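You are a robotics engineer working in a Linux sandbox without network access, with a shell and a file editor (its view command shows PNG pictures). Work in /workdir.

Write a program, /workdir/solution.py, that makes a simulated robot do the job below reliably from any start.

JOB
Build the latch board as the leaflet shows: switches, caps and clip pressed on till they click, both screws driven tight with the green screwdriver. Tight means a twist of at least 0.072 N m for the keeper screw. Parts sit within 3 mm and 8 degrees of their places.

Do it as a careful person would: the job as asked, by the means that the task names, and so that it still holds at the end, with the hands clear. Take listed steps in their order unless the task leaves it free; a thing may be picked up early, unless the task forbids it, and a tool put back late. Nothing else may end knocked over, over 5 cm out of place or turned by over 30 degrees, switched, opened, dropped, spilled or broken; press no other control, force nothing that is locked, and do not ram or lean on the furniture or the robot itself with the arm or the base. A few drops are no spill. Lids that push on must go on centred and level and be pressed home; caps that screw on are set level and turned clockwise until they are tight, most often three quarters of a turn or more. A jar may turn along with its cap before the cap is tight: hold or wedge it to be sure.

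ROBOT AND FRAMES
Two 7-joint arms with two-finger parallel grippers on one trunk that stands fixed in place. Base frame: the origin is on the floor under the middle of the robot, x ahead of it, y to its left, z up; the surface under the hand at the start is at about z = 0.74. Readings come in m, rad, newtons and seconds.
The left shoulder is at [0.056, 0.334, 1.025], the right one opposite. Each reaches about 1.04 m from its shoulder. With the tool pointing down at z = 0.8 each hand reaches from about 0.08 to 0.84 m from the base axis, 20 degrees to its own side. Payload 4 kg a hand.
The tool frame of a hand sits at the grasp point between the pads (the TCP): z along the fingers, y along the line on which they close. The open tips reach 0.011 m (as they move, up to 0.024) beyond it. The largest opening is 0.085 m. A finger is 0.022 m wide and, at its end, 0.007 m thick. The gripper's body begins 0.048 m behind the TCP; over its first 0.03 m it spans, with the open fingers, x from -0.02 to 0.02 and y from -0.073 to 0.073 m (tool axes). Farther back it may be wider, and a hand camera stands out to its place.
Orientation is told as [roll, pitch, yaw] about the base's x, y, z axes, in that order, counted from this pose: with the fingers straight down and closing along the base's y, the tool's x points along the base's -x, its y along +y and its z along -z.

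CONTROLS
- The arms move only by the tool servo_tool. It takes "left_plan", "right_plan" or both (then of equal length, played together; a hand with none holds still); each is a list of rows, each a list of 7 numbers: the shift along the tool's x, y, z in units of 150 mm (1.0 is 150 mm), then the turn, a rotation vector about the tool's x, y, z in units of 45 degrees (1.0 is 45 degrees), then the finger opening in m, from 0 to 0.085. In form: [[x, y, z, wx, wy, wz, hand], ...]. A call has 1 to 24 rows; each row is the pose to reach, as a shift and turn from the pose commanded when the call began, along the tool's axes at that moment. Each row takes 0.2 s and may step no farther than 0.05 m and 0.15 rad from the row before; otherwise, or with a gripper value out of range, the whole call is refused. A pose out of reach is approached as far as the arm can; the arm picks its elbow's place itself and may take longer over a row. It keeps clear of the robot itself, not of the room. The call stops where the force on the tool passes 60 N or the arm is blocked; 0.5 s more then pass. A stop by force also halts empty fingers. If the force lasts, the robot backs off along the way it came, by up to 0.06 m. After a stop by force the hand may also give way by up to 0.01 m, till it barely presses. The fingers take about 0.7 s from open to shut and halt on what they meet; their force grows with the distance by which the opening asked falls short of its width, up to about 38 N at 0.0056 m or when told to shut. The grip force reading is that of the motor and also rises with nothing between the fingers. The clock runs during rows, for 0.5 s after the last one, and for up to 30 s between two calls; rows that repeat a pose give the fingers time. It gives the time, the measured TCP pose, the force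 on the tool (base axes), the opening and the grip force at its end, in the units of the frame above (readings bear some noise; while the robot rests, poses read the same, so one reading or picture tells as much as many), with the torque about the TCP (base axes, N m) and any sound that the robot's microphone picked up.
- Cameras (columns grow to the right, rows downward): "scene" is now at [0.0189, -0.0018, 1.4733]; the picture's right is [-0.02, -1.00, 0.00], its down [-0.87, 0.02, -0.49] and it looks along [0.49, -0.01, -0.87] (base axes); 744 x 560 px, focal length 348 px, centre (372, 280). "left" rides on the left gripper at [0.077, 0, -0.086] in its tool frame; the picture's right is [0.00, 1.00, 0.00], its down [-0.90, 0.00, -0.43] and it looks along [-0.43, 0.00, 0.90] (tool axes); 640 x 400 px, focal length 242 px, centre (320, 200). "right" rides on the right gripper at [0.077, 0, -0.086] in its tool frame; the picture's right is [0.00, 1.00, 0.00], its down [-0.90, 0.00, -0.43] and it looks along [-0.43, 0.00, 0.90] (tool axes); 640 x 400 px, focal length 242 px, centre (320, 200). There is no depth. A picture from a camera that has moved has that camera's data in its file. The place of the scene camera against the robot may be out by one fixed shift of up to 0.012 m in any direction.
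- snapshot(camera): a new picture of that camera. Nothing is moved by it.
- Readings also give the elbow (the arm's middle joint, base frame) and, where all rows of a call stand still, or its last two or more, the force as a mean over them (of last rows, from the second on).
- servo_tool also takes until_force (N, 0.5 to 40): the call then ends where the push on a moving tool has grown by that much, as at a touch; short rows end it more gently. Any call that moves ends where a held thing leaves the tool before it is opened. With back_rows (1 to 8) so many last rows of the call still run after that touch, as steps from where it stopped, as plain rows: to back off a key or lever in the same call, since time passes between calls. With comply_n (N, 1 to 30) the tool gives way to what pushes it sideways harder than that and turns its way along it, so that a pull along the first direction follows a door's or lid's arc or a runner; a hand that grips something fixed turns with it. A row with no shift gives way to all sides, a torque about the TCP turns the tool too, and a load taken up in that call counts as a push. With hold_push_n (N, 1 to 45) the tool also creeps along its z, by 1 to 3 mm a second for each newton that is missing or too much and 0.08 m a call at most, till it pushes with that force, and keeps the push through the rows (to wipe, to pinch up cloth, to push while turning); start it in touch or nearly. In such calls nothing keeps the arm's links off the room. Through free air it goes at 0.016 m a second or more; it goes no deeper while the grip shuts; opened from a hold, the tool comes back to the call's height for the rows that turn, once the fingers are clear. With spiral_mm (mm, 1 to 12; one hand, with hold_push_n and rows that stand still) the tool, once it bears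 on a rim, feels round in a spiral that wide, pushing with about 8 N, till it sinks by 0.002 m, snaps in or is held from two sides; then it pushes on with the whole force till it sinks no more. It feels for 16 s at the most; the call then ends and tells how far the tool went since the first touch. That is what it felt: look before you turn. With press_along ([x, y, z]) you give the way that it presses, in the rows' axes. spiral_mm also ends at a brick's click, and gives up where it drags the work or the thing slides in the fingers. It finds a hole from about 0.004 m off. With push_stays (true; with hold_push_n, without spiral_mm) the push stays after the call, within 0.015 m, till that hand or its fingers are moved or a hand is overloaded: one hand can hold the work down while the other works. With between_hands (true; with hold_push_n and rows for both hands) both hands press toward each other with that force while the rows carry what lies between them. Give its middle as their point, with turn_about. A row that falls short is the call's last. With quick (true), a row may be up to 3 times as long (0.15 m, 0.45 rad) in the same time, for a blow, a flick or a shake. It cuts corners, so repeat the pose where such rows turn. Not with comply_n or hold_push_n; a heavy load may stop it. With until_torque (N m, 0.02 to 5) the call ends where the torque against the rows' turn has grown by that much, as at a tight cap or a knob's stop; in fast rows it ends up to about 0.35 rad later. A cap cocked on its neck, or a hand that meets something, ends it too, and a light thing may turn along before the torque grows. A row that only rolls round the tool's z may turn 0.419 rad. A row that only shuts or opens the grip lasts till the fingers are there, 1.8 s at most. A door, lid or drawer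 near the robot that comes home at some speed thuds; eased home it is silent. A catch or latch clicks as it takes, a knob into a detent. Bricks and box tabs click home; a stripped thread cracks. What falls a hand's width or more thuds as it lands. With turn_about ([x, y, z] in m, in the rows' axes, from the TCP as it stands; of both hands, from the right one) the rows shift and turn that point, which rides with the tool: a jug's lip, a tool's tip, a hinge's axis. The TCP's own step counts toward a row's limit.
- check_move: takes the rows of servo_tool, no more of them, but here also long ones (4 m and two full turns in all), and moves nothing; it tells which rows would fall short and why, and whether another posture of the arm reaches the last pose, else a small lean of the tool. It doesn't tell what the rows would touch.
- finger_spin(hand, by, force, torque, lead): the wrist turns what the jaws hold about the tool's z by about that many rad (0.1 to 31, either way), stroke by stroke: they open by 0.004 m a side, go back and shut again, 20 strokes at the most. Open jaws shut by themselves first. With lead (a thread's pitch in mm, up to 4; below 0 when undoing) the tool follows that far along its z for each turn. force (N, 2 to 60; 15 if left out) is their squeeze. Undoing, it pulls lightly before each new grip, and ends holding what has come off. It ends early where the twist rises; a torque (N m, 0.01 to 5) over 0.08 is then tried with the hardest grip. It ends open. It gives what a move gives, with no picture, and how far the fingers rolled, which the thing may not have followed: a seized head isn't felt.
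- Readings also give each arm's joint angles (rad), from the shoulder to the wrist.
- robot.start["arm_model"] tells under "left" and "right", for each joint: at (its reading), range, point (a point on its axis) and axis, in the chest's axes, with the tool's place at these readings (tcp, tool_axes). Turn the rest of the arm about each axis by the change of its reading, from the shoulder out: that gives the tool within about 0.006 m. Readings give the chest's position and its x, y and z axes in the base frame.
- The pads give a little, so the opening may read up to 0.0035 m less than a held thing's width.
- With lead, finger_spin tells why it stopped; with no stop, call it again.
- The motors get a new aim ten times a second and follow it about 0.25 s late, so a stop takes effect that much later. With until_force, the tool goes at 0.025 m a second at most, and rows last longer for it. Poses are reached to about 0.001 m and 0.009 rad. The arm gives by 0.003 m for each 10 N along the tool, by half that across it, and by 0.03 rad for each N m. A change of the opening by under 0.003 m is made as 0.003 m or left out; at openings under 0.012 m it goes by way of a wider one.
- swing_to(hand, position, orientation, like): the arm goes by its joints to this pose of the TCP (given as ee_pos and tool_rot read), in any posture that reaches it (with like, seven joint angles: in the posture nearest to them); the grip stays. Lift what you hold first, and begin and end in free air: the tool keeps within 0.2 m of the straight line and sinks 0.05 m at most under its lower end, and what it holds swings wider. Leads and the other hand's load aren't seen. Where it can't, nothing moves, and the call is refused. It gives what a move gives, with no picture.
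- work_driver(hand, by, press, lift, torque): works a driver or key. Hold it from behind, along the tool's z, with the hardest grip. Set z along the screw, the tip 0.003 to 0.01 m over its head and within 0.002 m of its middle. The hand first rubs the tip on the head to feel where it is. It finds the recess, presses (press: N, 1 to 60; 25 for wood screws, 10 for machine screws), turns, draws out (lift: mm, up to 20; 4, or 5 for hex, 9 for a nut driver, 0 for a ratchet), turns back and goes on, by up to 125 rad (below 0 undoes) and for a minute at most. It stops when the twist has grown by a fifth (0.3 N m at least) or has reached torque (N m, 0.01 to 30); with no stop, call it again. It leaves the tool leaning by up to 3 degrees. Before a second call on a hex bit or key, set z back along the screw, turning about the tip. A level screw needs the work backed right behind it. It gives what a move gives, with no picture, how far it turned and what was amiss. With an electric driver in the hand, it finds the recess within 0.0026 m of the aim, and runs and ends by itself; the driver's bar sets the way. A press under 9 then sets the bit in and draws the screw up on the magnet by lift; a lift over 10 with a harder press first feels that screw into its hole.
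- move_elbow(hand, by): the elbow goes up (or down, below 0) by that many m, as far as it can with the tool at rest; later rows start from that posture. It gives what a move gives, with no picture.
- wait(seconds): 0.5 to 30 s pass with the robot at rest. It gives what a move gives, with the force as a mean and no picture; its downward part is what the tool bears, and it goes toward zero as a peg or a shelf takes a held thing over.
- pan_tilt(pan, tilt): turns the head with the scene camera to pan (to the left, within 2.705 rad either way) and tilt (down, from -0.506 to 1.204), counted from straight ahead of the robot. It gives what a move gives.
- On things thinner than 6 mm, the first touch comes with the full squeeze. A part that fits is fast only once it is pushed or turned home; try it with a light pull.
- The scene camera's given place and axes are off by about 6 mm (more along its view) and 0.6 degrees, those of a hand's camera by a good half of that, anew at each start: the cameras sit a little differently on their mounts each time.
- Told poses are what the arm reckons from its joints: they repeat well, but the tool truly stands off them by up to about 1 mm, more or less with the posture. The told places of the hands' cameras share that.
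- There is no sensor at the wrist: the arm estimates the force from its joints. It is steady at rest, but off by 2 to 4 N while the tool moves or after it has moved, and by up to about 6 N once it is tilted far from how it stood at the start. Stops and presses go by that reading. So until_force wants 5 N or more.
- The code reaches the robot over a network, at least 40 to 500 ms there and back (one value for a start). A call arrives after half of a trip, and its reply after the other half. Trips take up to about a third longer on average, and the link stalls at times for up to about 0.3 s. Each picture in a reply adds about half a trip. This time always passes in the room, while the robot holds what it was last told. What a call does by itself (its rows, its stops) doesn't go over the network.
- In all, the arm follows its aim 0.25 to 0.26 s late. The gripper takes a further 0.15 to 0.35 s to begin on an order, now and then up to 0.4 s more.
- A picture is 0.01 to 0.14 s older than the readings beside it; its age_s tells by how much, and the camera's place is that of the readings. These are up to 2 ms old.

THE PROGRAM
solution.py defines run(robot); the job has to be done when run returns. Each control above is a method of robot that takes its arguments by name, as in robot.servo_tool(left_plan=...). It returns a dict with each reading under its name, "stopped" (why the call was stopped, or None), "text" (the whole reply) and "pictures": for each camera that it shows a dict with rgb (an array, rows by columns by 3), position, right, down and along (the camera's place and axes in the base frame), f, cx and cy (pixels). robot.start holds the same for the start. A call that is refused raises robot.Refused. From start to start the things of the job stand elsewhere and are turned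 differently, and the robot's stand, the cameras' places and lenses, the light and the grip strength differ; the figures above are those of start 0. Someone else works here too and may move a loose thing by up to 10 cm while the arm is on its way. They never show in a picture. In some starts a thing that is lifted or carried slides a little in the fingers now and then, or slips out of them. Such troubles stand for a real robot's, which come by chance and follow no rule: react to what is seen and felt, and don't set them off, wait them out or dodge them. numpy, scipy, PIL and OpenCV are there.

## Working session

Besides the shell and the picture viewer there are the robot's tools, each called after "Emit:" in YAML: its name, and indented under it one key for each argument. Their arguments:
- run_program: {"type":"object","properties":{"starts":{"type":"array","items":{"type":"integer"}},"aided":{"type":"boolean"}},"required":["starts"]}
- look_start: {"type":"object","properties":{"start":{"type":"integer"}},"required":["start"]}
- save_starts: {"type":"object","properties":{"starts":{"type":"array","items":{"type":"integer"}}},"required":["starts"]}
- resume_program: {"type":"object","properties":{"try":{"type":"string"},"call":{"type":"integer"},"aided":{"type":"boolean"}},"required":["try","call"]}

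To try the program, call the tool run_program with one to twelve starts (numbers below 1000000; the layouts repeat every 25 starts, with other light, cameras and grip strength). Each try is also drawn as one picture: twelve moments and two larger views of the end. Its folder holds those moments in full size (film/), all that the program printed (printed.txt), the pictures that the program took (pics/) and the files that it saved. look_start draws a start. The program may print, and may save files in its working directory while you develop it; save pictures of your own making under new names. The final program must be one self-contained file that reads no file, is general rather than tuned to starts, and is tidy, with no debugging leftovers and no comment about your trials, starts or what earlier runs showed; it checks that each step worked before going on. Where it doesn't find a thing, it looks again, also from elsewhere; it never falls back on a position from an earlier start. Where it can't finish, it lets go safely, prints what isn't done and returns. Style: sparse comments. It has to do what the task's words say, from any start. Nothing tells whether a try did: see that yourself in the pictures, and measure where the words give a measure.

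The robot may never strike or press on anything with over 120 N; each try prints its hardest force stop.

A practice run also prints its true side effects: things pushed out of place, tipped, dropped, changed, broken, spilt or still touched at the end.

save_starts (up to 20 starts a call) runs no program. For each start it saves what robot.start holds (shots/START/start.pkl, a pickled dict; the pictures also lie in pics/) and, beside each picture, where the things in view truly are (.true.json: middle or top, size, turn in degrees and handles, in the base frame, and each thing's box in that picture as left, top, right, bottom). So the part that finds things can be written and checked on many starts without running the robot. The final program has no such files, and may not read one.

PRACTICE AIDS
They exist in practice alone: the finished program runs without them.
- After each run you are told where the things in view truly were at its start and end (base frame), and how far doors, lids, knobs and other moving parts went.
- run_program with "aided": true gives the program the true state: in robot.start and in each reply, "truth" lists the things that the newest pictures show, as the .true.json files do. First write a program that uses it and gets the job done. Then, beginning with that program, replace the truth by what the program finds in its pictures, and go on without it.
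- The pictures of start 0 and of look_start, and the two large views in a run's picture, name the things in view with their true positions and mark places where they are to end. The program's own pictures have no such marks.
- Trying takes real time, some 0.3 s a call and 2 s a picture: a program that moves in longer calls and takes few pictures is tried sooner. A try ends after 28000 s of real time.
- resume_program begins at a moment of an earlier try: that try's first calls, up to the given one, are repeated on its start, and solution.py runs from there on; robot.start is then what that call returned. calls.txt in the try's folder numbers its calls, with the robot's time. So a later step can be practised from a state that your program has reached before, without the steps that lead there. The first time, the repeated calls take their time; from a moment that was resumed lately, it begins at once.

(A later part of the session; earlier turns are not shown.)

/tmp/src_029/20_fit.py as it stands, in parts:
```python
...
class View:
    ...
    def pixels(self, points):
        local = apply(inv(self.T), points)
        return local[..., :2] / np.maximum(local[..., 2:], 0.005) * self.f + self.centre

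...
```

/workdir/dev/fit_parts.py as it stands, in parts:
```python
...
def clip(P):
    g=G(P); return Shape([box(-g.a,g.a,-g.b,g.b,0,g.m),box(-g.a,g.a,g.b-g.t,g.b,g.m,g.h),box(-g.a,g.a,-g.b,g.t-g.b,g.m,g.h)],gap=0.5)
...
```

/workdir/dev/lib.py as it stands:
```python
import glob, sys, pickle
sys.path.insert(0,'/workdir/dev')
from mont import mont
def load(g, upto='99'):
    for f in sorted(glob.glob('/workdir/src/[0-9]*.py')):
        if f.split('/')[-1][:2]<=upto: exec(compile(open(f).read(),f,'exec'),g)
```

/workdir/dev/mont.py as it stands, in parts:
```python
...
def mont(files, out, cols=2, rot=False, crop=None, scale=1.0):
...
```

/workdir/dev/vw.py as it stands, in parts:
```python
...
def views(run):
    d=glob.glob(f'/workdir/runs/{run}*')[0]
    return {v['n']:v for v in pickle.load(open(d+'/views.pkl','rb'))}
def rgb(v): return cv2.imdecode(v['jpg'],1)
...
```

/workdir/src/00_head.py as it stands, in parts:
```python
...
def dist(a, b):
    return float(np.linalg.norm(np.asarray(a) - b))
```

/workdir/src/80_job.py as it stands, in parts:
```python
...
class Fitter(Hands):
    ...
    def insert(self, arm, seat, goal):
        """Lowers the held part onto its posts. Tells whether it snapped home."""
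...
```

```bash
cd /workdir/runs/033_start76; grep -v -E "^\s*[0-9]+\s+[0-9]+\s+(\. |inspect|= inspect|= measure_board)" log.txt | cut -c1-230 | head -230
```

```text
   1      0  survey 
  43     60  take  cap ..
  43     60   = find (<cap r0 [ 751.  -138.2] yaw-11 s0.89> <cap r0 [780.7 -89.1] yaw58 s0.88> <cap r0 [685.3  67. ] yaw70 s0.90> <cap r0 [ 551.1 -328. ] yaw108 s0.91>)
  43     60   = plan <T R w14/26 lean10 roll0 st0.0 ->-1 g[-6.   0.  21.1]>
  46     79   = approach <cap r0 [ 751.5 -138. ] yaw149 s0.87>
  46     79   pick  <cap r0 [ 751.5 -138. ] yaw149 s0.87> <T R w14/26 lean10 roll0 st0.0 ->-1 g[-6.   0.  21.1]>
  50     86  = take <T R w14/26 lean10 roll0 st0.0 ->-1 g[-6.   0.  21.1]>
  51     86    truth in hand [ 0.9 -0.  -1.5] tilt 0
  55     92  DROPPED cap [ 87.4 -60.1  50.4] [('push cap', array([ -11.6, -140.7,   -2.1]), 86), ('push cap', array([196.5, -89.9,  -4.1]), 0)]
  55     92  recover  the cap slipped out
  55     92   retrieve  cap [ 581.6 -217.9  740. ]
  55     92    search  cap [ 581.6 -217.9  740. ] (0.26 0.2)
  57     96    = search True
  57     96   = retrieve True
  57     96  take  cap ..
  57     96   = find (<cap r1 [ 499.6 -119.2] yaw1 s0.67>)
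  57     96   = plan <T L w14/26 lean16 roll12 st0.0 ->1 g[ 0.   0.  20.2]>
  60    108   = approach None
  60    108   = find (<cap r1 [ 500.4 -119.3] yaw-97 s0.72>)
  60    108   = plan <T R w14/26 lean55 roll0 st0.7 ->0 g[-3.5  0.  24.6]>
  63    118   = approach <cap r1 [ 499.7 -118.6] yaw-97 s0.92>
  63    118   pick  <cap r1 [ 499.7 -118.6] yaw-97 s0.92> <T R w14/26 lean55 roll0 st0.7 ->0 g[-3.5  0.  24.6]>
  68    124     truth in hand [ 0.1  0.9 -0. ] tilt 87
  68    124   = measure_hold pic68 ok True d[ 0.1  0.1 -0. ] r[ 0.  -0.3 -0.1]
  68    124   lay_down  R [483.  93. 740.][0. 0. 0.] 0
  73    136   = find (<cap r0 [483.  93.] yaw0 s0.92>)
  73    136   = plan <T R w14/26 lean0 roll0 st0.0 ->-1 g[ 0.   0.  20.3]>
  75    139   = approach None
  75    139   = find (<cap r2 [482.4  93.7] yaw-1 s0.90>)
  75    139   = plan <T R w14/26 lean55 roll0 st0.0 ->1 g[-6.   0.  24.3]>
  77    143   = approach <cap r2 [482.7  93.5] yaw0 s0.93>
  77    143   pick  <cap r2 [482.7  93.5] yaw0 s0.93> <T R w14/26 lean55 roll0 st0.0 ->1 g[-6.   0.  24.3]>
  82    150     truth in hand [ 0.8  1.  -0.4] tilt 0
  82    150   = measure_hold pic82 ok True d[ 0.5 -0.   0.3] r[-0.   0.2 -0. ]
  82    150   lay_down  R [479.5  96.5 747. ][ 35.2  84.9 -35.2] 1
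  86    159   = find (<cap r1 [483.  93.] yaw-45 s0.93>)
  86    159   = plan <T R w14/26 lean55 roll0 st0.0 ->0 g[-3.5  0.  24.6]>
  88    163   = approach None
  88    163   = find (<cap r1 [484.2  96.8] yaw147 s0.89>)
  88    163   = plan <T R w14/26 lean55 roll0 st0.1 ->0 g[-3.5  0.  24.6]>
  91    171   = approach <cap r1 [484.7  95.9] yaw144 s0.88>
  91    171   pick  <cap r1 [484.7  95.9] yaw144 s0.88> <T R w14/26 lean55 roll0 st0.1 ->0 g[-3.5  0.  24.6]>
  96    178     truth in hand [ 0.5 -0.8 -0.7] tilt 90
  96    178   = measure_hold pic96 ok True d[0.5 0.1 0. ] r[-0.   0.4  0.1]
  96    178   lay_down  R [483.  93. 740.][0. 0. 0.] 0
 101    190   = find (<cap r0 [483.  93.] yaw0 s0.88>)
 101    190   = plan <T R w14/26 lean0 roll0 st0.0 ->-1 g[ 0.   0.  20.3]>
 103    193   = approach None
 103    193   = find (<cap r2 [482.4  95.2] yaw-3 s0.89>)
 103    193   = plan <T R w14/26 lean55 roll0 st0.0 ->1 g[-6.   0.  24.3]>
 105    197   = approach <cap r2 [482.5  95.3] yaw-2 s0.93>
 105    197   pick  <cap r2 [482.5  95.3] yaw-2 s0.93> <T R w14/26 lean55 roll0 st0.0 ->1 g[-6.   0.  24.3]>
 110    204     truth in hand [0.  1.3 0.2] tilt 0
 110    204   = measure_hold pic110 ok True d[-0.1 -0.   0.2] r[0.  0.2 0. ]
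 110    204   lay_down  R [479.5  96.5 747. ][ 35.2  84.9 -35.2] 1
 114    214   = find (<cap r1 [483.  93.] yaw-45 s0.93>)
 114    214   = plan <T R w14/26 lean55 roll0 st0.0 ->0 g[-3.5  0.  24.6]>
 116    218   = approach None
 116    218   = find (<cap r1 [479.1  93.5] yaw139 s0.89>)
 116    218   = plan <T R w14/26 lean55 roll0 st0.1 ->0 g[-3.5  0.  24.6]>
 119    226   = approach <cap r1 [479.3  92.5] yaw135 s0.89>
 119    226   pick  <cap r1 [479.3  92.5] yaw135 s0.89> <T R w14/26 lean55 roll0 st0.1 ->0 g[-3.5  0.  24.6]>
 124    233     truth in hand [-0.1 -1.2 -1.2] tilt 90
 124    233   = measure_hold pic124 ok True d[ 0.3 -0.  -0. ] r[ 0.   0.3 -0. ]
 124    233   lay_down  R [483.  93. 740.][0. 0. 0.] 0
 125    237   !! lay_down Dropped the cap slipped out
 125    237  !! take Dropped the cap slipped out
 125    237  recover  the cap slipped out
 125    237   retrieve  cap [482.1  88.6 740. ]
 125    237    search  cap [482.1  88.6 740. ] (0.26 0.2)
 128    247    = search True
 128    247   = retrieve True
 128    247  take  cap ..
 128    247   = find (<cap r1 [635.4 115.7] yaw133 s0.67>)
 128    247   = plan <T L w14/26 lean0 roll0 st0.0 ->1 g[ 0.   0.  18.3]>
 130    252   = approach None
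 130    252   = find (<cap r1 [636.  115.2] yaw-128 s0.71>)
 130    252   = plan <T L w14/26 lean55 roll0 st0.1 ->0 g[-3.5  0.  24.6]>
 132    257   = approach <cap r1 [635.6 115.3] yaw-130 s0.81>
 132    257   pick  <cap r1 [635.6 115.3] yaw-130 s0.81> <T L w14/26 lean55 roll0 st0.1 ->0 g[-3.5  0.  24.6]>
 137    264     truth in hand [ 0.9 -0.4  0.9] tilt 90
 137    264   = measure_hold pic137 ok True d[ 0.  -0.2  0. ] r[ 0.   0.4 -0. ]
 137    264   lay_down  L [483.  93. 740.][ 0.  0. 45.] 0
 143    277   = find (<cap r0 [483.  93.] yaw45 s0.81>)
 143    277   = plan <T R w14/26 lean0 roll0 st0.0 ->-1 g[ 0.   0.  20.3]>
 146    286   = approach None
 146    286   = find (<cap r2 [485.   93.4] yaw-134 s0.93>)
 146    286   = plan <T L w14/26 lean55 roll0 st0.0 ->1 g[-6.   0.  24.3]>
 149    295   = approach <cap r2 [485.5  94. ] yaw-134 s0.90>
 149    295   pick  <cap r2 [485.5  94. ] yaw-134 s0.90> <T L w14/26 lean55 roll0 st0.0 ->1 g[-6.   0.  24.3]>
 154    302     truth in hand [ 1.2 -0.2  0.3] tilt 0
 154    302   = measure_hold pic154 ok True d[0.4 0.2 0.2] r[-0.   0.2 -0.1]
 154    302   lay_down  L [479.5  89.5 747. ][-35.2  84.9  35.2] 1
 158    312   = find (<cap r1 [483.  93.] yaw45 s0.90>)
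 158    312   = plan <T L w14/26 lean55 roll0 st0.0 ->0 g[-3.5  0.  24.6]>
 160    316   = approach <cap r1 [482.6  92.3] yaw41 s0.77>
 160    316   pick  <cap r1 [482.6  92.3] yaw41 s0.77> <T L w14/26 lean55 roll0 st0.0 ->0 g[-3.5  0.  24.6]>
 165    323     truth in hand [-1.1 -0.   1.1] tilt 88
 165    323   = measure_hold pic165 ok True d[-0.4 -0.9 -0. ] r[-0.   0.1  0. ]
 165    323   lay_down  L [483.  93. 740.][ 0.  0. 45.] 0
 170    332   = find (<cap r0 [483.  93.] yaw45 s0.77>)
 170    332   = plan <T R w14/26 lean0 roll0 st0.0 ->-1 g[ 0.   0.  20.3]>
 173    341   = approach None
 173    341   = find (<cap r2 [481.9  93.1] yaw-135 s0.90>)
 173    341   = plan <T L w14/26 lean55 roll0 st0.0 ->1 g[-6.   0.  24.3]>
 176    350   = approach <cap r2 [482.4  93.3] yaw-135 s0.88>
 176    350   pick  <cap r2 [482.4  93.3] yaw-135 s0.88> <T L w14/26 lean55 roll0 st0.0 ->1 g[-6.   0.  24.3]>
 181    356     truth in hand [ 0.7  0.4 -0.7] tilt 180
 181    356   = measure_hold pic181 ok True d[ 0.1 -0.1  0.2] r[-0.   0.3 -0. ]
 181    356   lay_down  L [479.5  89.5 747. ][-35.2  84.9  35.2] 1
 186    366   = find (<cap r1 [483.  93.] yaw45 s0.88>)
 186    366   = plan <T L w14/26 lean55 roll0 st0.0 ->0 g[-3.5  0.  24.6]>
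 188    371   = approach None
 188    371   = find (<cap r1 [479.6  91.7] yaw-140 s0.78>)
 188    371   = plan <T L w14/26 lean55 roll0 st0.8 ->0 g[-3.5  0.  24.6]>
 191    381   = approach <cap r1 [479.5  91.6] yaw-142 s0.77>
 191    381   pick  <cap r1 [479.5  91.6] yaw-142 s0.77> <T L w14/26 lean55 roll0 st0.8 ->0 g[-3.5  0.  24.6]>
 196    388     truth in hand [ 1.3 -0.1  0.8] tilt 90
 196    388   = measure_hold pic196 ok True d[ 0.7 -0.9  0.1] r[ 0.   0.2 -0.1]
 196    388   lay_down  L [483.  93. 740.][ 0.  0. 45.] 0
 202    401   = find (<cap r0 [483.  93.] yaw45 s0.77>)
 202    401   = plan <T R w14/26 lean0 roll0 st0.0 ->-1 g[ 0.   0.  20.3]>
 205    409   = approach None
 205    409   = find (<cap r2 [483.   92.8] yaw-132 s0.91>)
 205    409   = plan <T L w14/26 lean55 roll0 st0.0 ->1 g[-6.   0.  24.3]>
 208    418   = approach <cap r2 [483.1  92.6] yaw-132 s0.91>
 208    418   pick  <cap r2 [483.1  92.6] yaw-132 s0.91> <T L w14/26 lean55 roll0 st0.0 ->1 g[-6.   0.  24.3]>
 213    425     truth in hand [-0.1  0.2 -1.6] tilt 180
 213    425   = measure_hold pic213 ok True d[-0.4 -0.1  0.1] r[-0.   0.2 -0. ]
 213    425   lay_down  L [479.5  89.5 747. ][-35.2  84.9  35.2] 1
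 218    436   = find (<cap r1 [483.  93.] yaw45 s0.91>)
 218    436   = plan <T L w14/26 lean55 roll0 st0.0 ->0 g[-3.5  0.  24.6]>
 220    440   = approach None
 220    440   = find (<cap r1 [481.8  91.8] yaw-133 s0.82>)
 220    440   = plan <T L w14/26 lean55 roll0 st0.7 ->0 g[-3.5  0.  24.6]>
 223    448   = approach None
 223    448   = find (<cap r1 [481.7  91.9] yaw42 s0.85>)
 223    448   = plan <T L w14/26 lean55 roll0 st0.0 ->0 g[-3.5  0.  24.6]>
 226    458   = approach <cap r1 [482.3  93.1] yaw44 s0.83>
 226    458   pick  <cap r1 [482.3  93.1] yaw44 s0.83> <T L w14/26 lean55 roll0 st0.0 ->0 g[-3.5  0.  24.6]>
 231    464     truth in hand [0.6 0.1 0.3] tilt 90
 231    464   = measure_hold pic231 ok True d[ 1.1 -0.2  0.2] r[ 0.   0.3 -0. ]
 231    464   lay_down  L [483.  93. 740.][ 0.  0. 45.] 0
 236    474  !! take Trouble the cap could not be taken
 236    474  recover  the cap could not be taken
 236    474  take  cap ..
 236    474   = find (<cap r0 [483.  93.] yaw45 s0.83>)
 236    474   = plan <T R w14/26 lean0 roll0 st0.0 ->-1 g[ 0.   0.  20.3]>
 239    483   = approach None
 239    483   = find (<cap r2 [483.   93.4] yaw-133 s0.92>)
 239    483   = plan <T L w14/26 lean55 roll0 st0.0 ->1 g[-6.   0.  24.3]>
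 242    491   = approach <cap r2 [483.5  93. ] yaw-133 s0.89>
 242    491   pick  <cap r2 [483.5  93. ] yaw-133 s0.89> <T L w14/26 lean55 roll0 st0.0 ->1 g[-6.   0.  24.3]>
 247    498     truth in hand [ 0.7  0.4 -1.9] tilt 0
 247    498   = measure_hold pic247 ok True d[-0.4  0.   0.1] r[0.  0.2 0. ]
 247    498   lay_down  L [479.5  89.5 747. ][-35.2  84.9  35.2] 1
 251    507   = find (<cap r1 [483.  93.] yaw45 s0.89>)
 251    507   = plan <T L w14/26 lean55 roll0 st0.0 ->0 g[-3.5  0.  24.6]>
 253    511   = approach None
 253    511   = find (<cap r0 [474.4  82.7] yaw50 s0.86>)
 253    511   = plan <T R w14/26 lean0 roll0 st0.0 ->-1 g[ 0.   0.  20.3]>
 256    520   = approach None
 256    520   = find (<cap r2 [474.4  83.1] yaw-126 s0.93>)
 256    520   = plan <T L w14/26 lean55 roll0 st0.0 ->1 g[-6.   0.  24.3]>
 259    528   = approach <cap r2 [474.1  83.5] yaw-126 s0.87>
 259    528   pick  <cap r2 [474.1  83.5] yaw-126 s0.87> <T L w14/26 lean55 roll0 st0.0 ->1 g[-6.   0.  24.3]>
 264    535     truth in hand [ 0.6 -0.2 -1.7] tilt 180
 264    535   = measure_hold pic264 ok True d[-0.5 -0.   0. ] r[-0.   0.2 -0.1]
 264    535   lay_down  L [479.5  89.5 747. ][-35.2  84.9  35.2] 1
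 269    545   = find (<cap r1 [483.  93.] yaw45 s0.87>)
 269    545   = plan <T L w14/26 lean55 roll0 st0.0 ->0 g[-3.5  0.  24.6]>
 271    549   = approach <cap r1 [481.5  92.9] yaw45 s0.79>
 271    549   pick  <cap r1 [481.5  92.9] yaw45 s0.79> <T L w14/26 lean55 roll0 st0.0 ->0 g[-3.5  0.  24.6]>
 276    556     truth in hand [ 0.1  0.3 -0.3] tilt 90
 276    556   = measure_hold pic276 ok True d[ 0.4 -0.   0.1] r[ 0.   0.3 -0.1]
 276    556   lay_down  L [483.  93. 740.][ 0.  0. 45.] 0
 281    566   = find (<cap r0 [483.  93.] yaw45 s0.79>)
 281    566   = plan <T R w14/26 lean0 roll0 st0.0 ->-1 g[ 0.   0.  20.3]>
 284    574   = approach None
 284    574   = find (<cap r2 [483.9  92.6] yaw-128 s0.93>)
 284    574   = plan <T L w14/26 lean55 roll0 st0.0 ->1 g[-6.   0.  24.3]>
 287    583   = approach <cap r2 [484.8  92.9] yaw-128 s0.89>
 287    583   pick  <cap r2 [484.8  92.9] yaw-128 s0.89> <T L w14/26 lean55 roll0 st0.0 ->1 g[-6.   0.  24.3]>
 292    590     truth in hand [ 0.1 -0.4  0.1] tilt 0
 292    590   = measure_hold pic292 ok True d[0.1 0.  0.2] r[-0.   0.2 -0. ]
 292    590   lay_down  L [479.5  89.5 747. ][-35.2  84.9  35.2] 1
 297    600   = find (<cap r1 [483.  93.] yaw45 s0.89>)
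 297    600   = plan <T L w14/26 lean55 roll0 st0.0 ->0 g[-3.5  0.  24.6]>
 299    604   = approach <cap r1 [482.6  92.2] yaw43 s0.78>
 299    604   pick  <cap r1 [482.6  92.2] yaw43 s0.78> <T L w14/26 lean55 roll0 st0.0 ->0 g[-3.5  0.  24.6]>
 304    611     truth in hand [0.6 0.3 0.3] tilt 89
 304    611   = measure_hold pic304 ok True d[0.9 0.9 0.1] r[-0.   0.1  0. ]
 304    611   lay_down  L [483.  93. 740.][ 0.  0. 45.] 0
 309    622   = find (<cap r0 [483.  93.] yaw45 s0.78>)
 309    622   = plan <T R w14/26 lean0 roll0 st0.0 ->-1 g[ 0.   0.  20.3]>
 312    630   = approach None
 312    630   = find (<cap r2 [484.3  91.6] yaw-130 s0.89>)
 312    630   = plan <T L w14/26 lean55 roll0 st0.0 ->1 g[-6.   0.  24.3]>
 315    638   = approach <cap r2 [485.2  91.7] yaw-130 s0.91>
 315    638   pick  <cap r2 [485.2  91.7] yaw-130 s0.91> <T L w14/26 lean55 roll0 st0.0 ->1 g[-6.   0.  24.3]>
 320    645     truth in hand [ 0.2 -0.3 -0.1] tilt 180
 320    645   = measure_hold pic320 ok True d[ 0.7 -0.2  0.2] r[-0.   0.3 -0. ]
 320    645   lay_down  L [479.5  89.5 747. ][-35.2  84.9  35.2] 1
 325    655   = find (<cap r1 [483.  93.] yaw45 s0.91>)
 325    655   = plan <T L w14/26 lean55 roll0 st0.0 ->0 g[-3.5  0.  24.6]>
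 327    659   = approach None
 327    659   = find (<cap r1 [479.9  91.2] yaw-131 s0.78>)
 327    659   = plan <T L w14/26 lean55 roll0 st0.7 ->0 g[-3.5  0.  24.6]>
 330    669   = approach <cap r1 [479.3  90.9] yaw-133 s0.78>
 330    669   pick  <cap r1 [479.3  90.9] yaw-133 s0.78> <T L w14/26 lean55 roll0 st0.7 ->0 g[-3.5  0.  24.6]>
 335    676     truth in hand [ 1.  -0.5  1.3] tilt 88
 335    676   = measure_hold pic335 ok True d[0.3 0.7 0.1] r[ 0.  0. -0.]
 335    676   lay_down  L [483.  93. 740.][ 0.  0. 45.] 0
 341    688   = find (<cap r0 [483.  93.] yaw45 s0.78>)
 341    688   = plan <T R w14/26 lean0 roll0 st0.0 ->-1 g[ 0.   0.  20.3]>
 344    697   = approach None
 344    697  !! take Trouble the cap could not be taken
 344    697  recover  the cap could not be taken
 344    697  take  cap ..
 344    697   = find (<cap r2 [483.6  91.6] yaw-133 s0.89>)
 344    697   = plan <T L w14/26 lean55 roll0 st0.0 ->1 g[-6.   0.  24.3]>
 347    706   = approach <cap r2 [484.  92.] yaw-134 s0.89>
 347    706   pick  <cap r2 [484.  92.] yaw-134 s0.89> <T L w14/26 lean55 roll0 st0.0 ->1 g[-6.   0.  24.3]>
 352    713     truth in hand [ 0.1  0.4 -0.1] tilt 180
 352    713   = measure_hold pic352 ok True d[ 0.2 -0.1  0.2] r[-0.   0.3 -0. ]
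 352    713   lay_down  L [479.5  89.5 747. ][-35.2  84.9  35.2] 1
 357    723   = find (<cap r1 [483.  93.] yaw45 s0.89>)
 357    723   = plan <T L w14/26 lean55 roll0 st0.0 ->0 g[-3.5  0.  24.6]>
 359    727   = approach <cap r1 [479.7  92.2] yaw44 s0.82>
 359    727   pick  <cap r1 [479.7  92.2] yaw44 s0.82> <T L w14/26 lean55 roll0 st0.0 ->0 g[-3.5  0.  24.6]>
```

```bash
cd /workdir; cat dev/vw.py dev/mont.py; cat > dev/capv.py <<'EOF'
import sys; sys.path.insert(0,'/workdir/dev')
from lib import load; load(globals())
from vw import views, view as mk
from mont import mont
V=views('033_start76'); ims=[]
for n in map(int,sys.argv[1:]):
    d=V[n]; v=mk(globals(),d)
    caps=[t for t in d['truth'] if 'push cap' in t['name'] and 'centre' in t]
    t=min(caps,key=lambda t:dist(v.pixels(np.array(t['centre'])),v.centre)+2000*dist(t['centre'],v.eye))
    c=np.array(t['centre']); u=v.pixels(c); r=0.014*v.f/dist(v.eye,c); s=160/(2*r)
    M=np.array([[s,0,80-s*u[0]],[0,s,80-s*u[1]]]); im=cv2.warpAffine(v.rgb.clip(0,255).astype('u1'),M,(160,160),flags=cv2.INTER_CUBIC)
    cv2.putText(im,f"{n} t{t.get('tilt')} {dist(v.eye,c)*1000:.0f}",(2,12),0,0.45,(255,255,0)); ims.append(im)
mont(ims,'/tmp/a.png',6)
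EOF
python dev/capv.py 46 57 60 63 68 75 77 88 91 128 130 132 146 149 160 173 176 188 191 205 223 226 253 256
```

```text
import sys,pickle; sys.path.insert(0,'/workdir/dev')
import numpy as np, cv2, glob
from mont import mont
def views(run):
    d=glob.glob(f'/workdir/runs/{run}*')[0]
    return {v['n']:v for v in pickle.load(open(d+'/views.pkl','rb'))}
def rgb(v): return cv2.imdecode(v['jpg'],1)
def view(g,v,classify=True):
    pic=dict(rgb=rgb(v),f=v['f'],cx=v['centre'][0]+.5,cy=v['centre'][1]+.5,right=[1,0,0],down=[0,1,0],along=[0,0,1],position=[0,0,0])
    w=g['View'](pic,v['cam'])
    for s in g['gripper'](v['w']).solids[4:]: w.paint(s,v['T'],w.blind)
    w.blind=cv2.dilate(w.blind,np.ones((3,3),np.uint8)); w.opening=v['w']; w.tool=v['T']
    return g['classify'](w,v['mat']) if classify else w
if __name__=='__main__':
    # vw.py out cols crop scale run:n ...
    ims=[]
    for a in sys.argv[5:]:
        r,ns=a.split(':'); V=views(r)
        for n in ns.split(','):
            n=int(n); k=max(m for m in V if m<=n); ims.append(rgb(V[k]))
    crop=eval(sys.argv[3])
    mont(ims,sys.argv[1],int(sys.argv[2]),crop=crop,scale=float(sys.argv[4]))
import sys
from PIL import Image
def mont(files, out, cols=2, rot=False, crop=None, scale=1.0):
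    ims=[Image.open(f).convert('RGB') if isinstance(f,str) else Image.fromarray(f) for f in files]
    if crop: ims=[i.crop(crop) for i in ims]
    if rot: ims=[i.rotate(180) for i in ims]
    if scale!=1: ims=[i.resize((int(i.width*scale),int(i.height*scale)),Image.BICUBIC) for i in ims]
    w=max(i.width for i in ims); h=max(i.height for i in ims)
    W=Image.new('RGB',(w*cols,h*((len(ims)+cols-1)//cols)))
    for k,i in enumerate(ims): W.paste(i,((k%cols)*w,(k//cols)*h))
    W.save(out)Traceback (most recent call last):
  File "/workdir/dev/capv.py", line 9, in <module>
    t=min(caps,key=lambda t:dist(v.pixels(np.array(t['centre'])),v.centre)+2000*dist(t['centre'],v.eye))
ValueError: min() iterable argument is empty
```

View /tmp/a.png

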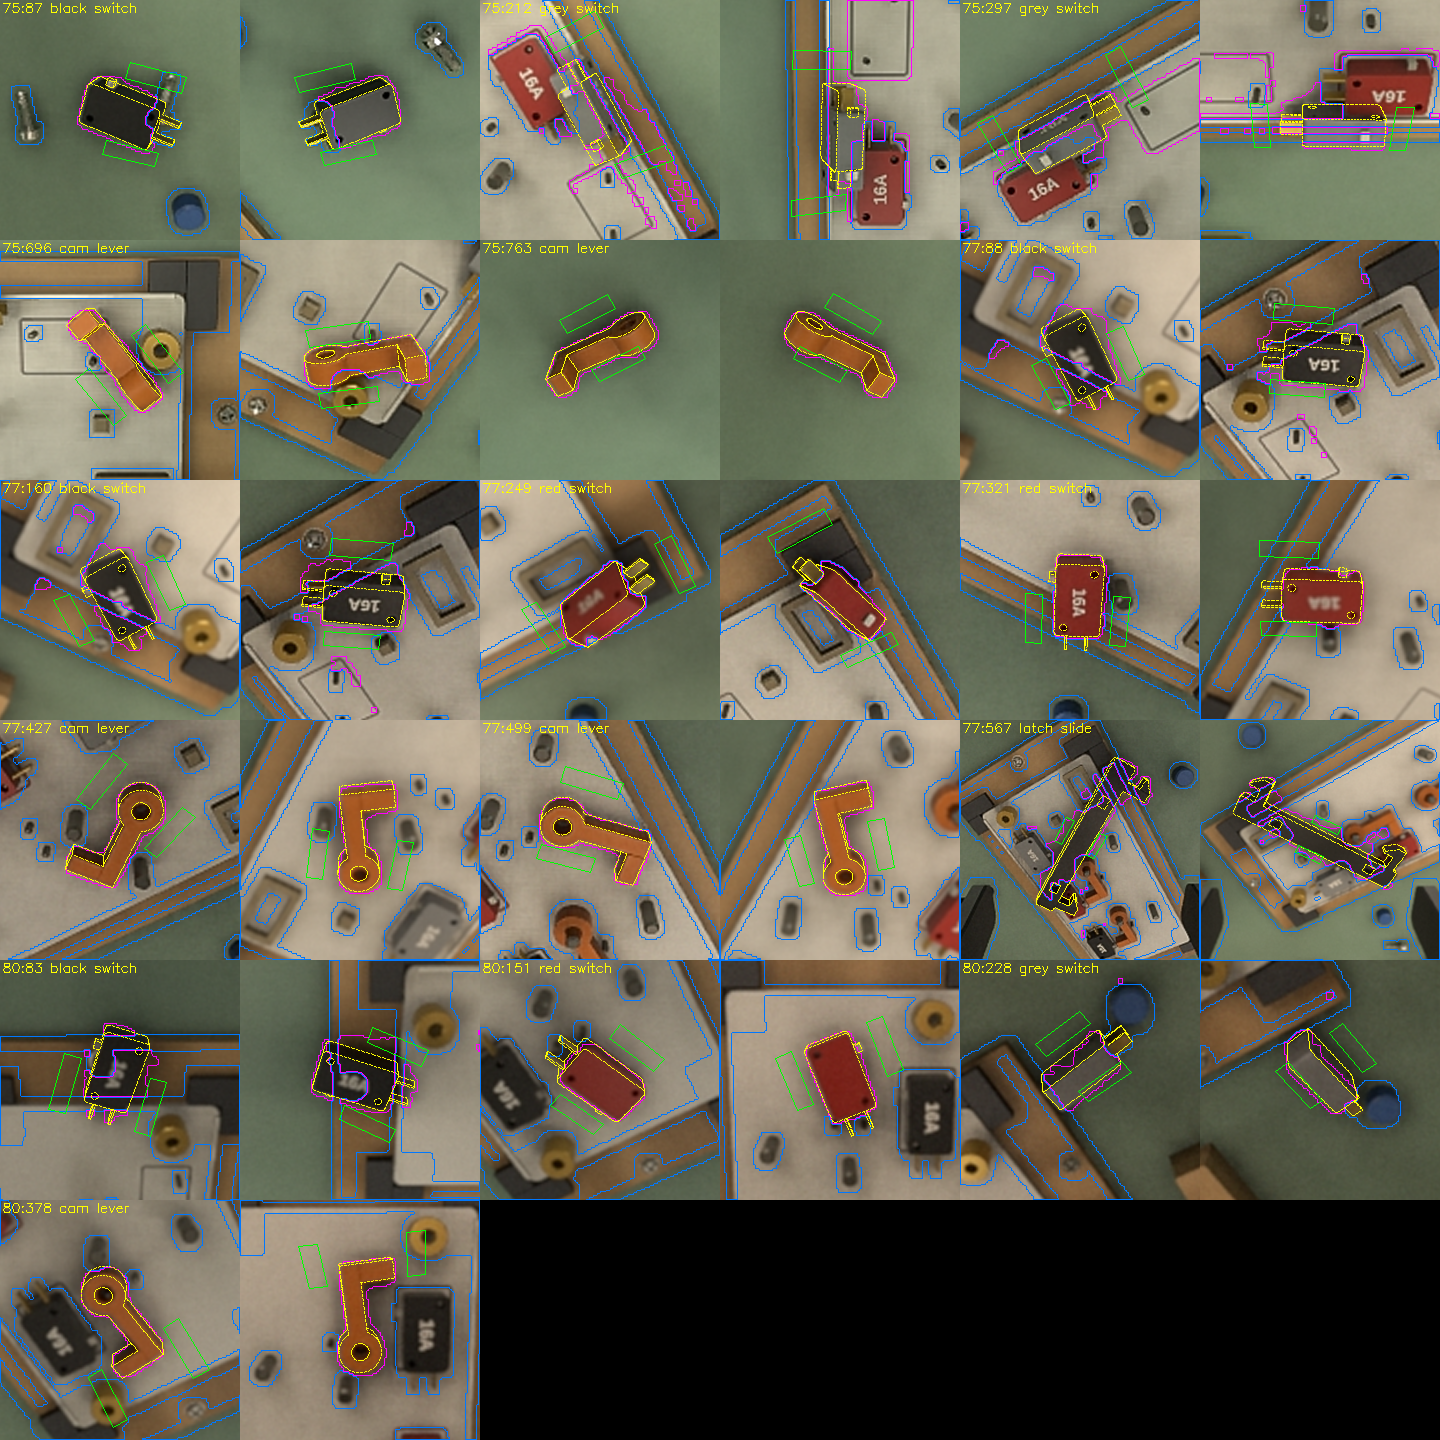

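```bash
cd /workdir; sed -i "s/^    t=min(caps/    if not caps: print('none',n); continue\n    t=min(caps/" dev/capv.py; python dev/capv.py 46 57 60 63 68 75 77 88 91 128 130 132 146 149 160 173 176 188 191 205 223 226 253 256 && echo ok
```

```text
none 173
none 176
ok
```

View /tmp/a.png

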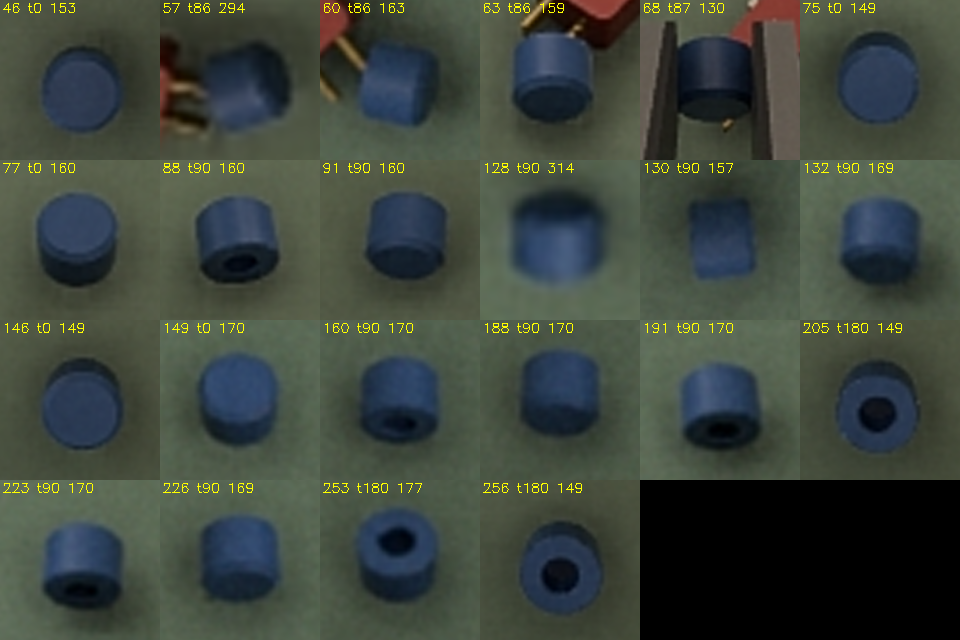

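```bash
cd /workdir/runs/033_start76; grep -v -E "^\s*[0-9]+\s+[0-9]+\s+(\. |inspect|= inspect|= measure_board|= measure_hold|pick|search|recover|!! take)" log.txt | awk '$1>455' | cut -c1-170 | grep -v -E "cap r[012] \[48[0-9]|lay_down  [LR] \[4[78]|w14/26 lean(55|0) " | head -250
```

```text
 459    943     truth in hand [-4.5  0.4  1.8] tilt 1
 459    943   lay_down  L [425.5 -78.5 747. ][-35.2  84.9  35.2] 1
 464    952   = find (<cap r1 [429. -75.] yaw45 s0.84>)
 467    959   = approach <cap r1 [428.4 -75.2] yaw45 s0.72>
 471    967   !! pick Trouble the fingers did not close on the cap as they should
 472    968  take  cap ..
 472    968   = find (<cap r1 [428.4 -75.2] yaw45 s0.72>)
 474    970    lose  <cap r1 [428.4 -75.2] yaw45 s0.72>
 477    978     = search True
 477    978   = approach None
 477    978   = find (<cap r0 [ 550.4 -327. ] yaw-64 s0.81>)
 479    982   = approach <cap r0 [ 551.1 -327.2] yaw-65 s0.90>
 484    989    truth in hand [-0.9  0.7 -0.5] tilt 0
 488    995  DROPPED cap [-6.4 -6.8 50.9] [('push cap', array([-6.4, -5.7,  5.6]), 0)]
 488    995   retrieve  cap [ 634.9 -124.   740. ]
 493   1008    = search False
 493   1008    fish  cap [ 634.9 -124.   740. ] ()
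 504   1037     = hull 185 mid [ 635.1 -124.5  756.3] size [13. 13. 13.] low 750.8
 515   1067     = hull 1991 mid [ 634.9 -124.4  757.2] size [14. 15. 17.] low 751.0
 515   1067     = pose [ 635.  -124.3  753.6] tilt 179 err [-1.  -0.3 -1.4] true tilt 0
 515   1067     = plan_pinch (R [ 635.  -124.3  774.7][112.2 140.7   0. ] 0.024)
 520   1089     set_aside  R
 520   1089      lay_down  R [429. -75. 740.][  0.   0. -45.] 0 0.02
 525   1099      lose  <cap r0 [429. -75.] yaw-45 s0.00>
 527   1102       = search True
 527   1102    = fish True
 527   1102   = retrieve True
 527   1102  take  cap ..
 530   1111   = approach None
 537   1122    truth in hand [ 1.4  0.2 -2. ] tilt 0
 541   1128  DROPPED cap [-86.3  -4.   50.2] [('push cap', array([-87.3,  -3. ,   5.6]), 0)]
 541   1128   retrieve  cap [638. -44. 740.]
 546   1140    = search False
 546   1140    fish  cap [638. -44. 740.] ()
 558   1174     = hull 211 mid [638.  -43.9 756.9] size [13.  13.  15.2] low 750.8
 569   1204     = hull 1960 mid [638.5 -43.8 757.6] size [13. 14. 18.] low 751.0
 569   1204     = pose [638.2 -43.9 753.9] tilt 179 err [-0.8 -0.9 -1.1] true tilt 0
 569   1204     = plan_pinch (R [638.2 -43.9 775.1][ 142.6 -109.8    0. ] 0.0239)
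 575   1230     set_aside  R
 583   1248       = search True
 583   1248    = fish True
 583   1248   = retrieve True
 583   1248  take  cap ..
 586   1257   = approach None
 593   1268     truth in hand [0.2 1.  0.4] tilt 0
 599   1281   = approach None
 607   1296     truth in hand [-0.1 -1.4  0.1] tilt 90
 615   1315   = approach None
 622   1326     truth in hand [ 0.5  1.2 -0.1] tilt 0
 629   1341   = approach None
 637   1356     truth in hand [ 0.4 -1.  -0.4] tilt 90
 644   1374   = approach None
 651   1386     truth in hand [0.6 1.2 0.6] tilt 0
 657   1399   = approach None
 657   1399   = find (<cap r1 [478.7  93. ] yaw137 s0.91>)
 660   1407   = approach <cap r1 [479.6  91.7] yaw134 s0.89>
 665   1414     truth in hand [ 0.1 -1.6 -1.1] tilt 90
 678   1440    truth in hand [ 0.9 -0.4 -0.2] tilt 0
 682   1449  DROPPED cap [ 67.1 -18.1  51. ] [('push cap', array([55.7, -8.6,  7.3]), 86)]
 682   1449   retrieve  cap [ 624.4 -197.4  740. ]
 686   1456    = search False
 686   1456    fish  cap [ 624.4 -197.4  740. ] ()
 696   1480     = hull 184 mid [ 633.  -187.   757.4] size [ 8.7 13.  17.3] low 750.8
 704   1496     = hull 2049 mid [ 632.8 -186.9  758.2] size [13. 15. 20.] low 751.0
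 704   1496     = pose [ 633.3 -186.9  756.1] tilt 88 err [-0.7 -0.9 -0.9] true tilt 86
 704   1496     = plan_pinch (R [ 633.3 -186.9  778.3][ 146.1 -105.1    0. ] 0.0211)
 708   1512     set_aside  R
 715   1528       = search True
 715   1528    = fish True
 715   1528   = retrieve True
 715   1528  take  cap ..
 719   1542   = approach None
 722   1550   = approach None
 730   1565     truth in hand [ 0.5  0.3 -0.2] tilt 90
 743   1595    truth in hand [ 0.8 -0.2  0.1] tilt 0
 743   1595  set_aside  R
 749   1606    = search True
 749   1606  take  clip ..
 749   1606   = find (<clip r1 [731.7  82.6] yaw-91 s0.83>)
 749   1606   = plan <T R w14/26 lean40 roll0 st0.5 ->0 g[ 0.5  0.  25.4]>
 751   1612   = approach <clip r1 [732.8  82.3] yaw-89 s0.74>
 756   1619     truth in hand [-1.9 -0.8  0.6] tilt 90
 756   1619   lay_down  R [402.  78. 740.][  0.   0. 135.] 0
 762   1632   = find (<clip r0 [402.  78.] yaw135 s0.74>)
 764   1635   = approach <clip r0 [401.6  78.9] yaw-47 s0.86>
 769   1642    truth in hand [-0.3  1.3 -1.3] tilt 0
 774   1652  DROPPED clip [-37.1  33.9  53.9] [('wire clip', array([-32.3,  37.1,   9.7]), 0)]
 774   1652   retrieve  clip [675.8 -93.1 740. ]
 778   1659    = search False
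 778   1659    fish  clip [675.8 -93.1 740. ] ()
 787   1678     = hull 384 mid [677.9 -98.8 761.6] size [13.  15.2 28.2] low 750.8
 796   1698     = hull 3695 mid [678.5 -98.6 760.3] size [17. 18. 25.] low 751.0
 796   1698     = pose [678.2 -98.3 757.7] tilt 1 err [-0.8 -0.3 -1.3] true tilt 0
 796   1698     = plan_pinch (R [678.2 -98.3 780.9][157.6  86.9   0. ] 0.0241)
 801   1720     set_aside  R
 801   1720      lay_down  R [402.  78. 740.][ 0.  0. 30.] 0 0.02
 805   1729      lose  <clip r0 [402.  78.] yaw30 s0.00>
 807   1733       = search True
 807   1733    = fish True
 807   1733   = retrieve True
 807   1733  take  clip ..
 807   1733   = find (<clip r0 [401.   78.2] yaw-149 s0.83>)
 809   1738   = approach <clip r0 [401.4  78.3] yaw-149 s0.82>
 814   1745    truth in hand [ 0.5 -0.   0.1] tilt 0
 818   1752  DROPPED clip [120.7 -48.8  55.1] [('wire clip', array([190.8, -47.8,  13.7]), 90)]
 818   1752   retrieve  clip [ 593.1 -250.8  740. ]
 820   1755    = search True
 820   1755   = retrieve True
 820   1755  take  clip ..
 820   1755   = find (<clip r2 [ 592.9 -326.8] yaw33 s0.86>)
 820   1755   = plan <T R w14/19 lean13 roll-12 st0.5 ->2 g[ 0.   0.  19.2]>
 822   1759   = approach None
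 822   1759   = find (<clip r2 [ 598.2 -320.1] yaw-151 s0.70>)
 822   1759   = plan <T R w14/19 lean19 roll-12 st0.0 ->2 g[-1.5  0.  20.6]>
 824   1762   = approach <clip r2 [ 596.2 -318.1] yaw-148 s0.78>
 826   1765   !! pick Trouble the fingers met something beside the clip
 827   1766  take  clip ..
 827   1766   = find (<clip r2 [ 596.2 -318.1] yaw-148 s0.78>)
 827   1766   = plan <T R w14/22 lean16 roll12 st0.2 ->2 g[ 1.  0. 20.]>
 830   1773   = approach None
 830   1773   = find (<clip r2 [ 594.2 -309.7] yaw30 s0.72>)
 830   1773   = plan <T R w14/22 lean23 roll12 st0.4 ->2 g[-3.5  0.  20.6]>
 832   1776   = approach None
 832   1776   = find (<clip r2 [ 597.5 -319. ] yaw34 s0.82>)
 832   1776   = plan <T R w14/22 lean32 roll12 st0.0 ->2 g[ 2.   0.  22.5]>
 834   1780    lose  <clip r2 [ 597.5 -319. ] yaw34 s0.82>
 836   1783     = search True
 836   1783   = approach None
 836   1783   = find (<clip r2 [ 594.1 -317.1] yaw-148 s0.87>)
 836   1783   = plan <T R w14/19 lean25 roll0 st0.0 ->2 g[-1.   0.  22.3]>
 838   1787   = approach None
 838   1787   = find (<clip r2 [ 595.7 -320.9] yaw-146 s0.80>)
 838   1787   = plan <T R w14/19 lean30 roll0 st0.0 ->2 g[-2.   0.  22.5]>
 840   1789   = approach None
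 840   1789   = find (<clip r2 [ 599.1 -322.6] yaw-145 s0.78>)
 840   1789   = plan <T R w14/19 lean26 roll6 st0.0 ->2 g[-1.   0.  22.3]>
 842   1792   = approach <clip r2 [ 597.7 -319. ] yaw-145 s0.78>
 844   1795   !! pick Trouble the fingers met something beside the clip
 845   1796  take  clip ..
 845   1796   = find (<clip r2 [ 597.7 -319. ] yaw-145 s0.78>)
 845   1796   = plan <T R w14/19 lean21 roll-6 st0.2 ->2 g[ 1.   0.  21.5]>
 848   1803   = approach None
 848   1803   = find (<clip r2 [ 606.6 -328.6] yaw34 s0.78>)
 848   1803   = plan <T R w14/19 lean12 roll-6 st0.0 ->2 g[ 0.   0.  20.1]>
 851   1811   = approach None
 851   1811   = find (<clip r2 [ 592.8 -310.9] yaw-147 s0.71>)
 851   1811   = plan <T R w14/22 lean26 roll-6 st0.0 ->2 g[ 1.   0.  22.3]>
 854   1818    lose  <clip r2 [ 592.8 -310.9] yaw-147 s0.71>
 856   1822     = search True
 856   1822   = approach None
 856   1822   = find (<clip r2 [ 599.1 -320.1] yaw-150 s0.76>)
 856   1822   = plan <T R w14/22 lean16 roll12 st0.2 ->2 g[ 1.  0. 20.]>
 859   1830   = approach None
 859   1830   = find (<clip r2 [ 597.5 -309.1] yaw34 s0.70>)
 859   1830   = plan <T R w14/22 lean19 roll12 st0.0 ->2 g[ 0.5  0.  20.9]>
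 861   1832   = approach None
 861   1832   = find (<clip r2 [ 597.9 -307.4] yaw34 s0.67>)
 861   1832   = plan <T R w14/19 lean13 roll12 st0.5 ->2 g[ 0.   0.  19.2]>
 863   1835   = approach <clip r2 [ 599.4 -311.1] yaw35 s0.73>
 865   1838   !! pick Trouble the fingers met something beside the clip
 866   1840  take  clip ..
 866   1840   = find (<clip r2 [ 599.4 -311.1] yaw35 s0.73>)
 866   1840   = plan <T R w14/19 lean45 roll-6 st0.0 ->2 g[-4.5  0.  22.2]>
 869   1846   = approach <clip r2 [ 598.7 -313.5] yaw33 s0.78>
 871   1850   !! pick Trouble the fingers met something beside the clip
 872   1851  take  clip ..
 872   1851   = find (<clip r2 [ 598.7 -313.5] yaw33 s0.78>)
 872   1851   = plan <T R w14/22 lean26 roll-6 st0.0 ->2 g[-1.   0.  22.3]>
 874   1853   = approach None
 874   1853   = find (<clip r2 [ 602.5 -316.8] yaw-144 s0.89>)
 874   1853   = plan <T R w14/22 lean30 roll0 st0.0 ->0 g[-1.5  0.  24.5]>
 877   1861    lose  <clip r2 [ 602.5 -316.8] yaw-144 s0.89>
 879   1864     = search True
 879   1864   = approach None
 879   1864   = find (<clip r2 [ 600.4 -316. ] yaw-144 s0.84>)
 879   1864   = plan <T R w14/22 lean40 roll0 st0.2 ->0 g[ 0.5  0.  25.4]>
 881   1868    lose  <clip r2 [ 600.4 -316. ] yaw-144 s0.84>
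 883   1872     = search True
 883   1872   = approach None
 883   1872   = find (<clip r2 [ 600.8 -316.5] yaw-144 s0.85>)
 883   1872   = plan <T R w14/22 lean30 roll0 st0.0 ->0 g[-1.5  0.  24.5]>
 885   1876    lose  <clip r2 [ 600.8 -316.5] yaw-144 s0.85>
 887   1880     = search True
 887   1880   = approach None
 887   1880   = find (<clip r2 [ 600.6 -316.4] yaw-142 s0.81>)
 887   1880   = plan <T R w14/22 lean30 roll0 st0.0 ->0 g[-1.5  0.  24.5]>
 889   1884    lose  <clip r2 [ 600.6 -316.4] yaw-142 s0.81>
 891   1887     = search True
 891   1887   = approach None
 891   1887   = find (<clip r2 [ 600.4 -316.3] yaw-143 s0.85>)
 891   1887   = plan <T R w14/19 lean8 roll-6 st0.2 ->2 g[ 0.   0.  19.2]>
 894   1895   = approach None
 894   1895   = find (<clip r2 [ 607.9 -324.8] yaw-153 s0.74>)
 894   1895   = plan <T R w14/26 lean5 roll0 st0.0 ->2 g[ 0.   0.  19.2]>
 896   1898   = approach <clip r2 [ 605.3 -325.4] yaw-147 s0.83>
 898   1901   !! pick Trouble the fingers met something beside the clip
 899   1902  take  clip ..
 899   1902   = find (<clip r2 [ 605.3 -325.4] yaw-147 s0.83>)
 899   1902   = plan <T R w14/26 lean5 roll0 st0.0 ->2 g[ 0.   0.  19.2]>
 902   1909   = approach None
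 902   1909   = find (<clip r2 [ 599.  -314.8] yaw35 s0.76>)
 902   1909   = plan <T R w14/22 lean26 roll-6 st0.0 ->2 g[-1.   0.  22.3]>
 905   1916   = approach None
 905   1916   = find (<clip r2 [ 602.7 -316. ] yaw-145 s0.87>)
 905   1916   = plan <T R w14/22 lean40 roll0 st0.2 ->0 g[ 0.5  0.  25.4]>
 908   1924    lose  <clip r2 [ 602.7 -316. ] yaw-145 s0.87>
 910   1928     = search True
 910   1928   = approach None
 910   1928   = find (<clip r2 [ 600.7 -316. ] yaw-143 s0.80>)
 910   1928   = plan <T R w14/19 lean26 roll-6 st0.0 ->2 g[-4.5  0.  20.7]>
 913   1936   = approach <clip r2 [ 602.6 -316.6] yaw-146 s0.89>
 915   1940   !! pick Trouble the fingers met something beside the clip
 915   1940  GAVE UP clip
 915   1940  take  spring ..
 915   1940   = find (<spring r0 [ 645.5 -423.8] yaw-33 s0.94>)
 915   1940   = plan <T R w10/22 lean0 roll0 st0.0 ->-1 g[ 0.   0.  20.4]>
 917   1945   = approach <spring r0 [ 645.5 -423.4] yaw146 s0.94>
 921   1953  = take <T R w10/22 lean0 roll0 st0.0 ->-1 g[ 0.   0.  20.4]>
 922   1953    truth in hand [ 1.6 -0.1 -1.2] tilt 1
 926   1959  DROPPED spring [ 36.5 -61.6  45.3] [('return spring', array([  45.9, -158. ,   -4.2]), 143)]
 926   1959   retrieve  spring [ 580.3 -166.6  740. ]
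 928   1963    = search True
 928   1963   = retrieve True
 928   1963  take  spring ..
 928   1963   = find (<spring r0 [ 482.  -176.7] yaw95 s0.87>)
 928   1963   = plan None
 928   1963   lose  <spring r0 [ 482.  -176.7] yaw95 s0.87>
 930   1965    = search True
 930   1965   = find (<spring r0 [ 482.1 -177.5] yaw110 s0.86>)
 930   1965   = plan None
 930   1965   shove  <spring r0 [ 482.1 -177.5] yaw110 s0.86> ..
 930   1965    = plan None
 930   1965    = plan None
 930   1965    = plan None
 930   1965    = plan None
 930   1965    = plan <T R w10/22 lean0 roll0 st0.0 ->-1 g[ 0.   0.  20.4]>
 936   1986    lose  <spring r0 [ 506.3 -171. ] yaw110 s0.86>
 939   1994     = search True
 939   1994   = find (<spring r0 [ 488.1 -175.3] yaw-68 s0.83>)
 939   1994   = plan <T R w10/15 lean30 roll0 st0.0 ->0 g[-1.5  0.  25.3]>
 941   1998   = approach None
 941   1998   = find (<spring r0 [ 488.  -175.1] yaw-81 s0.91>)
 941   1998   = plan None
 941   1998   shove  <spring r0 [ 488.  -175.1] yaw-81 s0.91> ..
 941   1998    = plan <T R w10/18 lean20 roll0 st0.0 ->-1 g[-0.   0.  24.2]>
 946   2013    lose  <spring r0 [ 488.  -150.1] yaw-81 s0.91>
 951   2025     = search True
 951   2025   = find (<spring r0 [ 489.1 -153.4] yaw-94 s0.85>)
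 951   2025   = plan <T R w10/22 lean20 roll0 st0.0 ->-1 g[-0.   0.  24.2]>
 953   2029   = approach None
```

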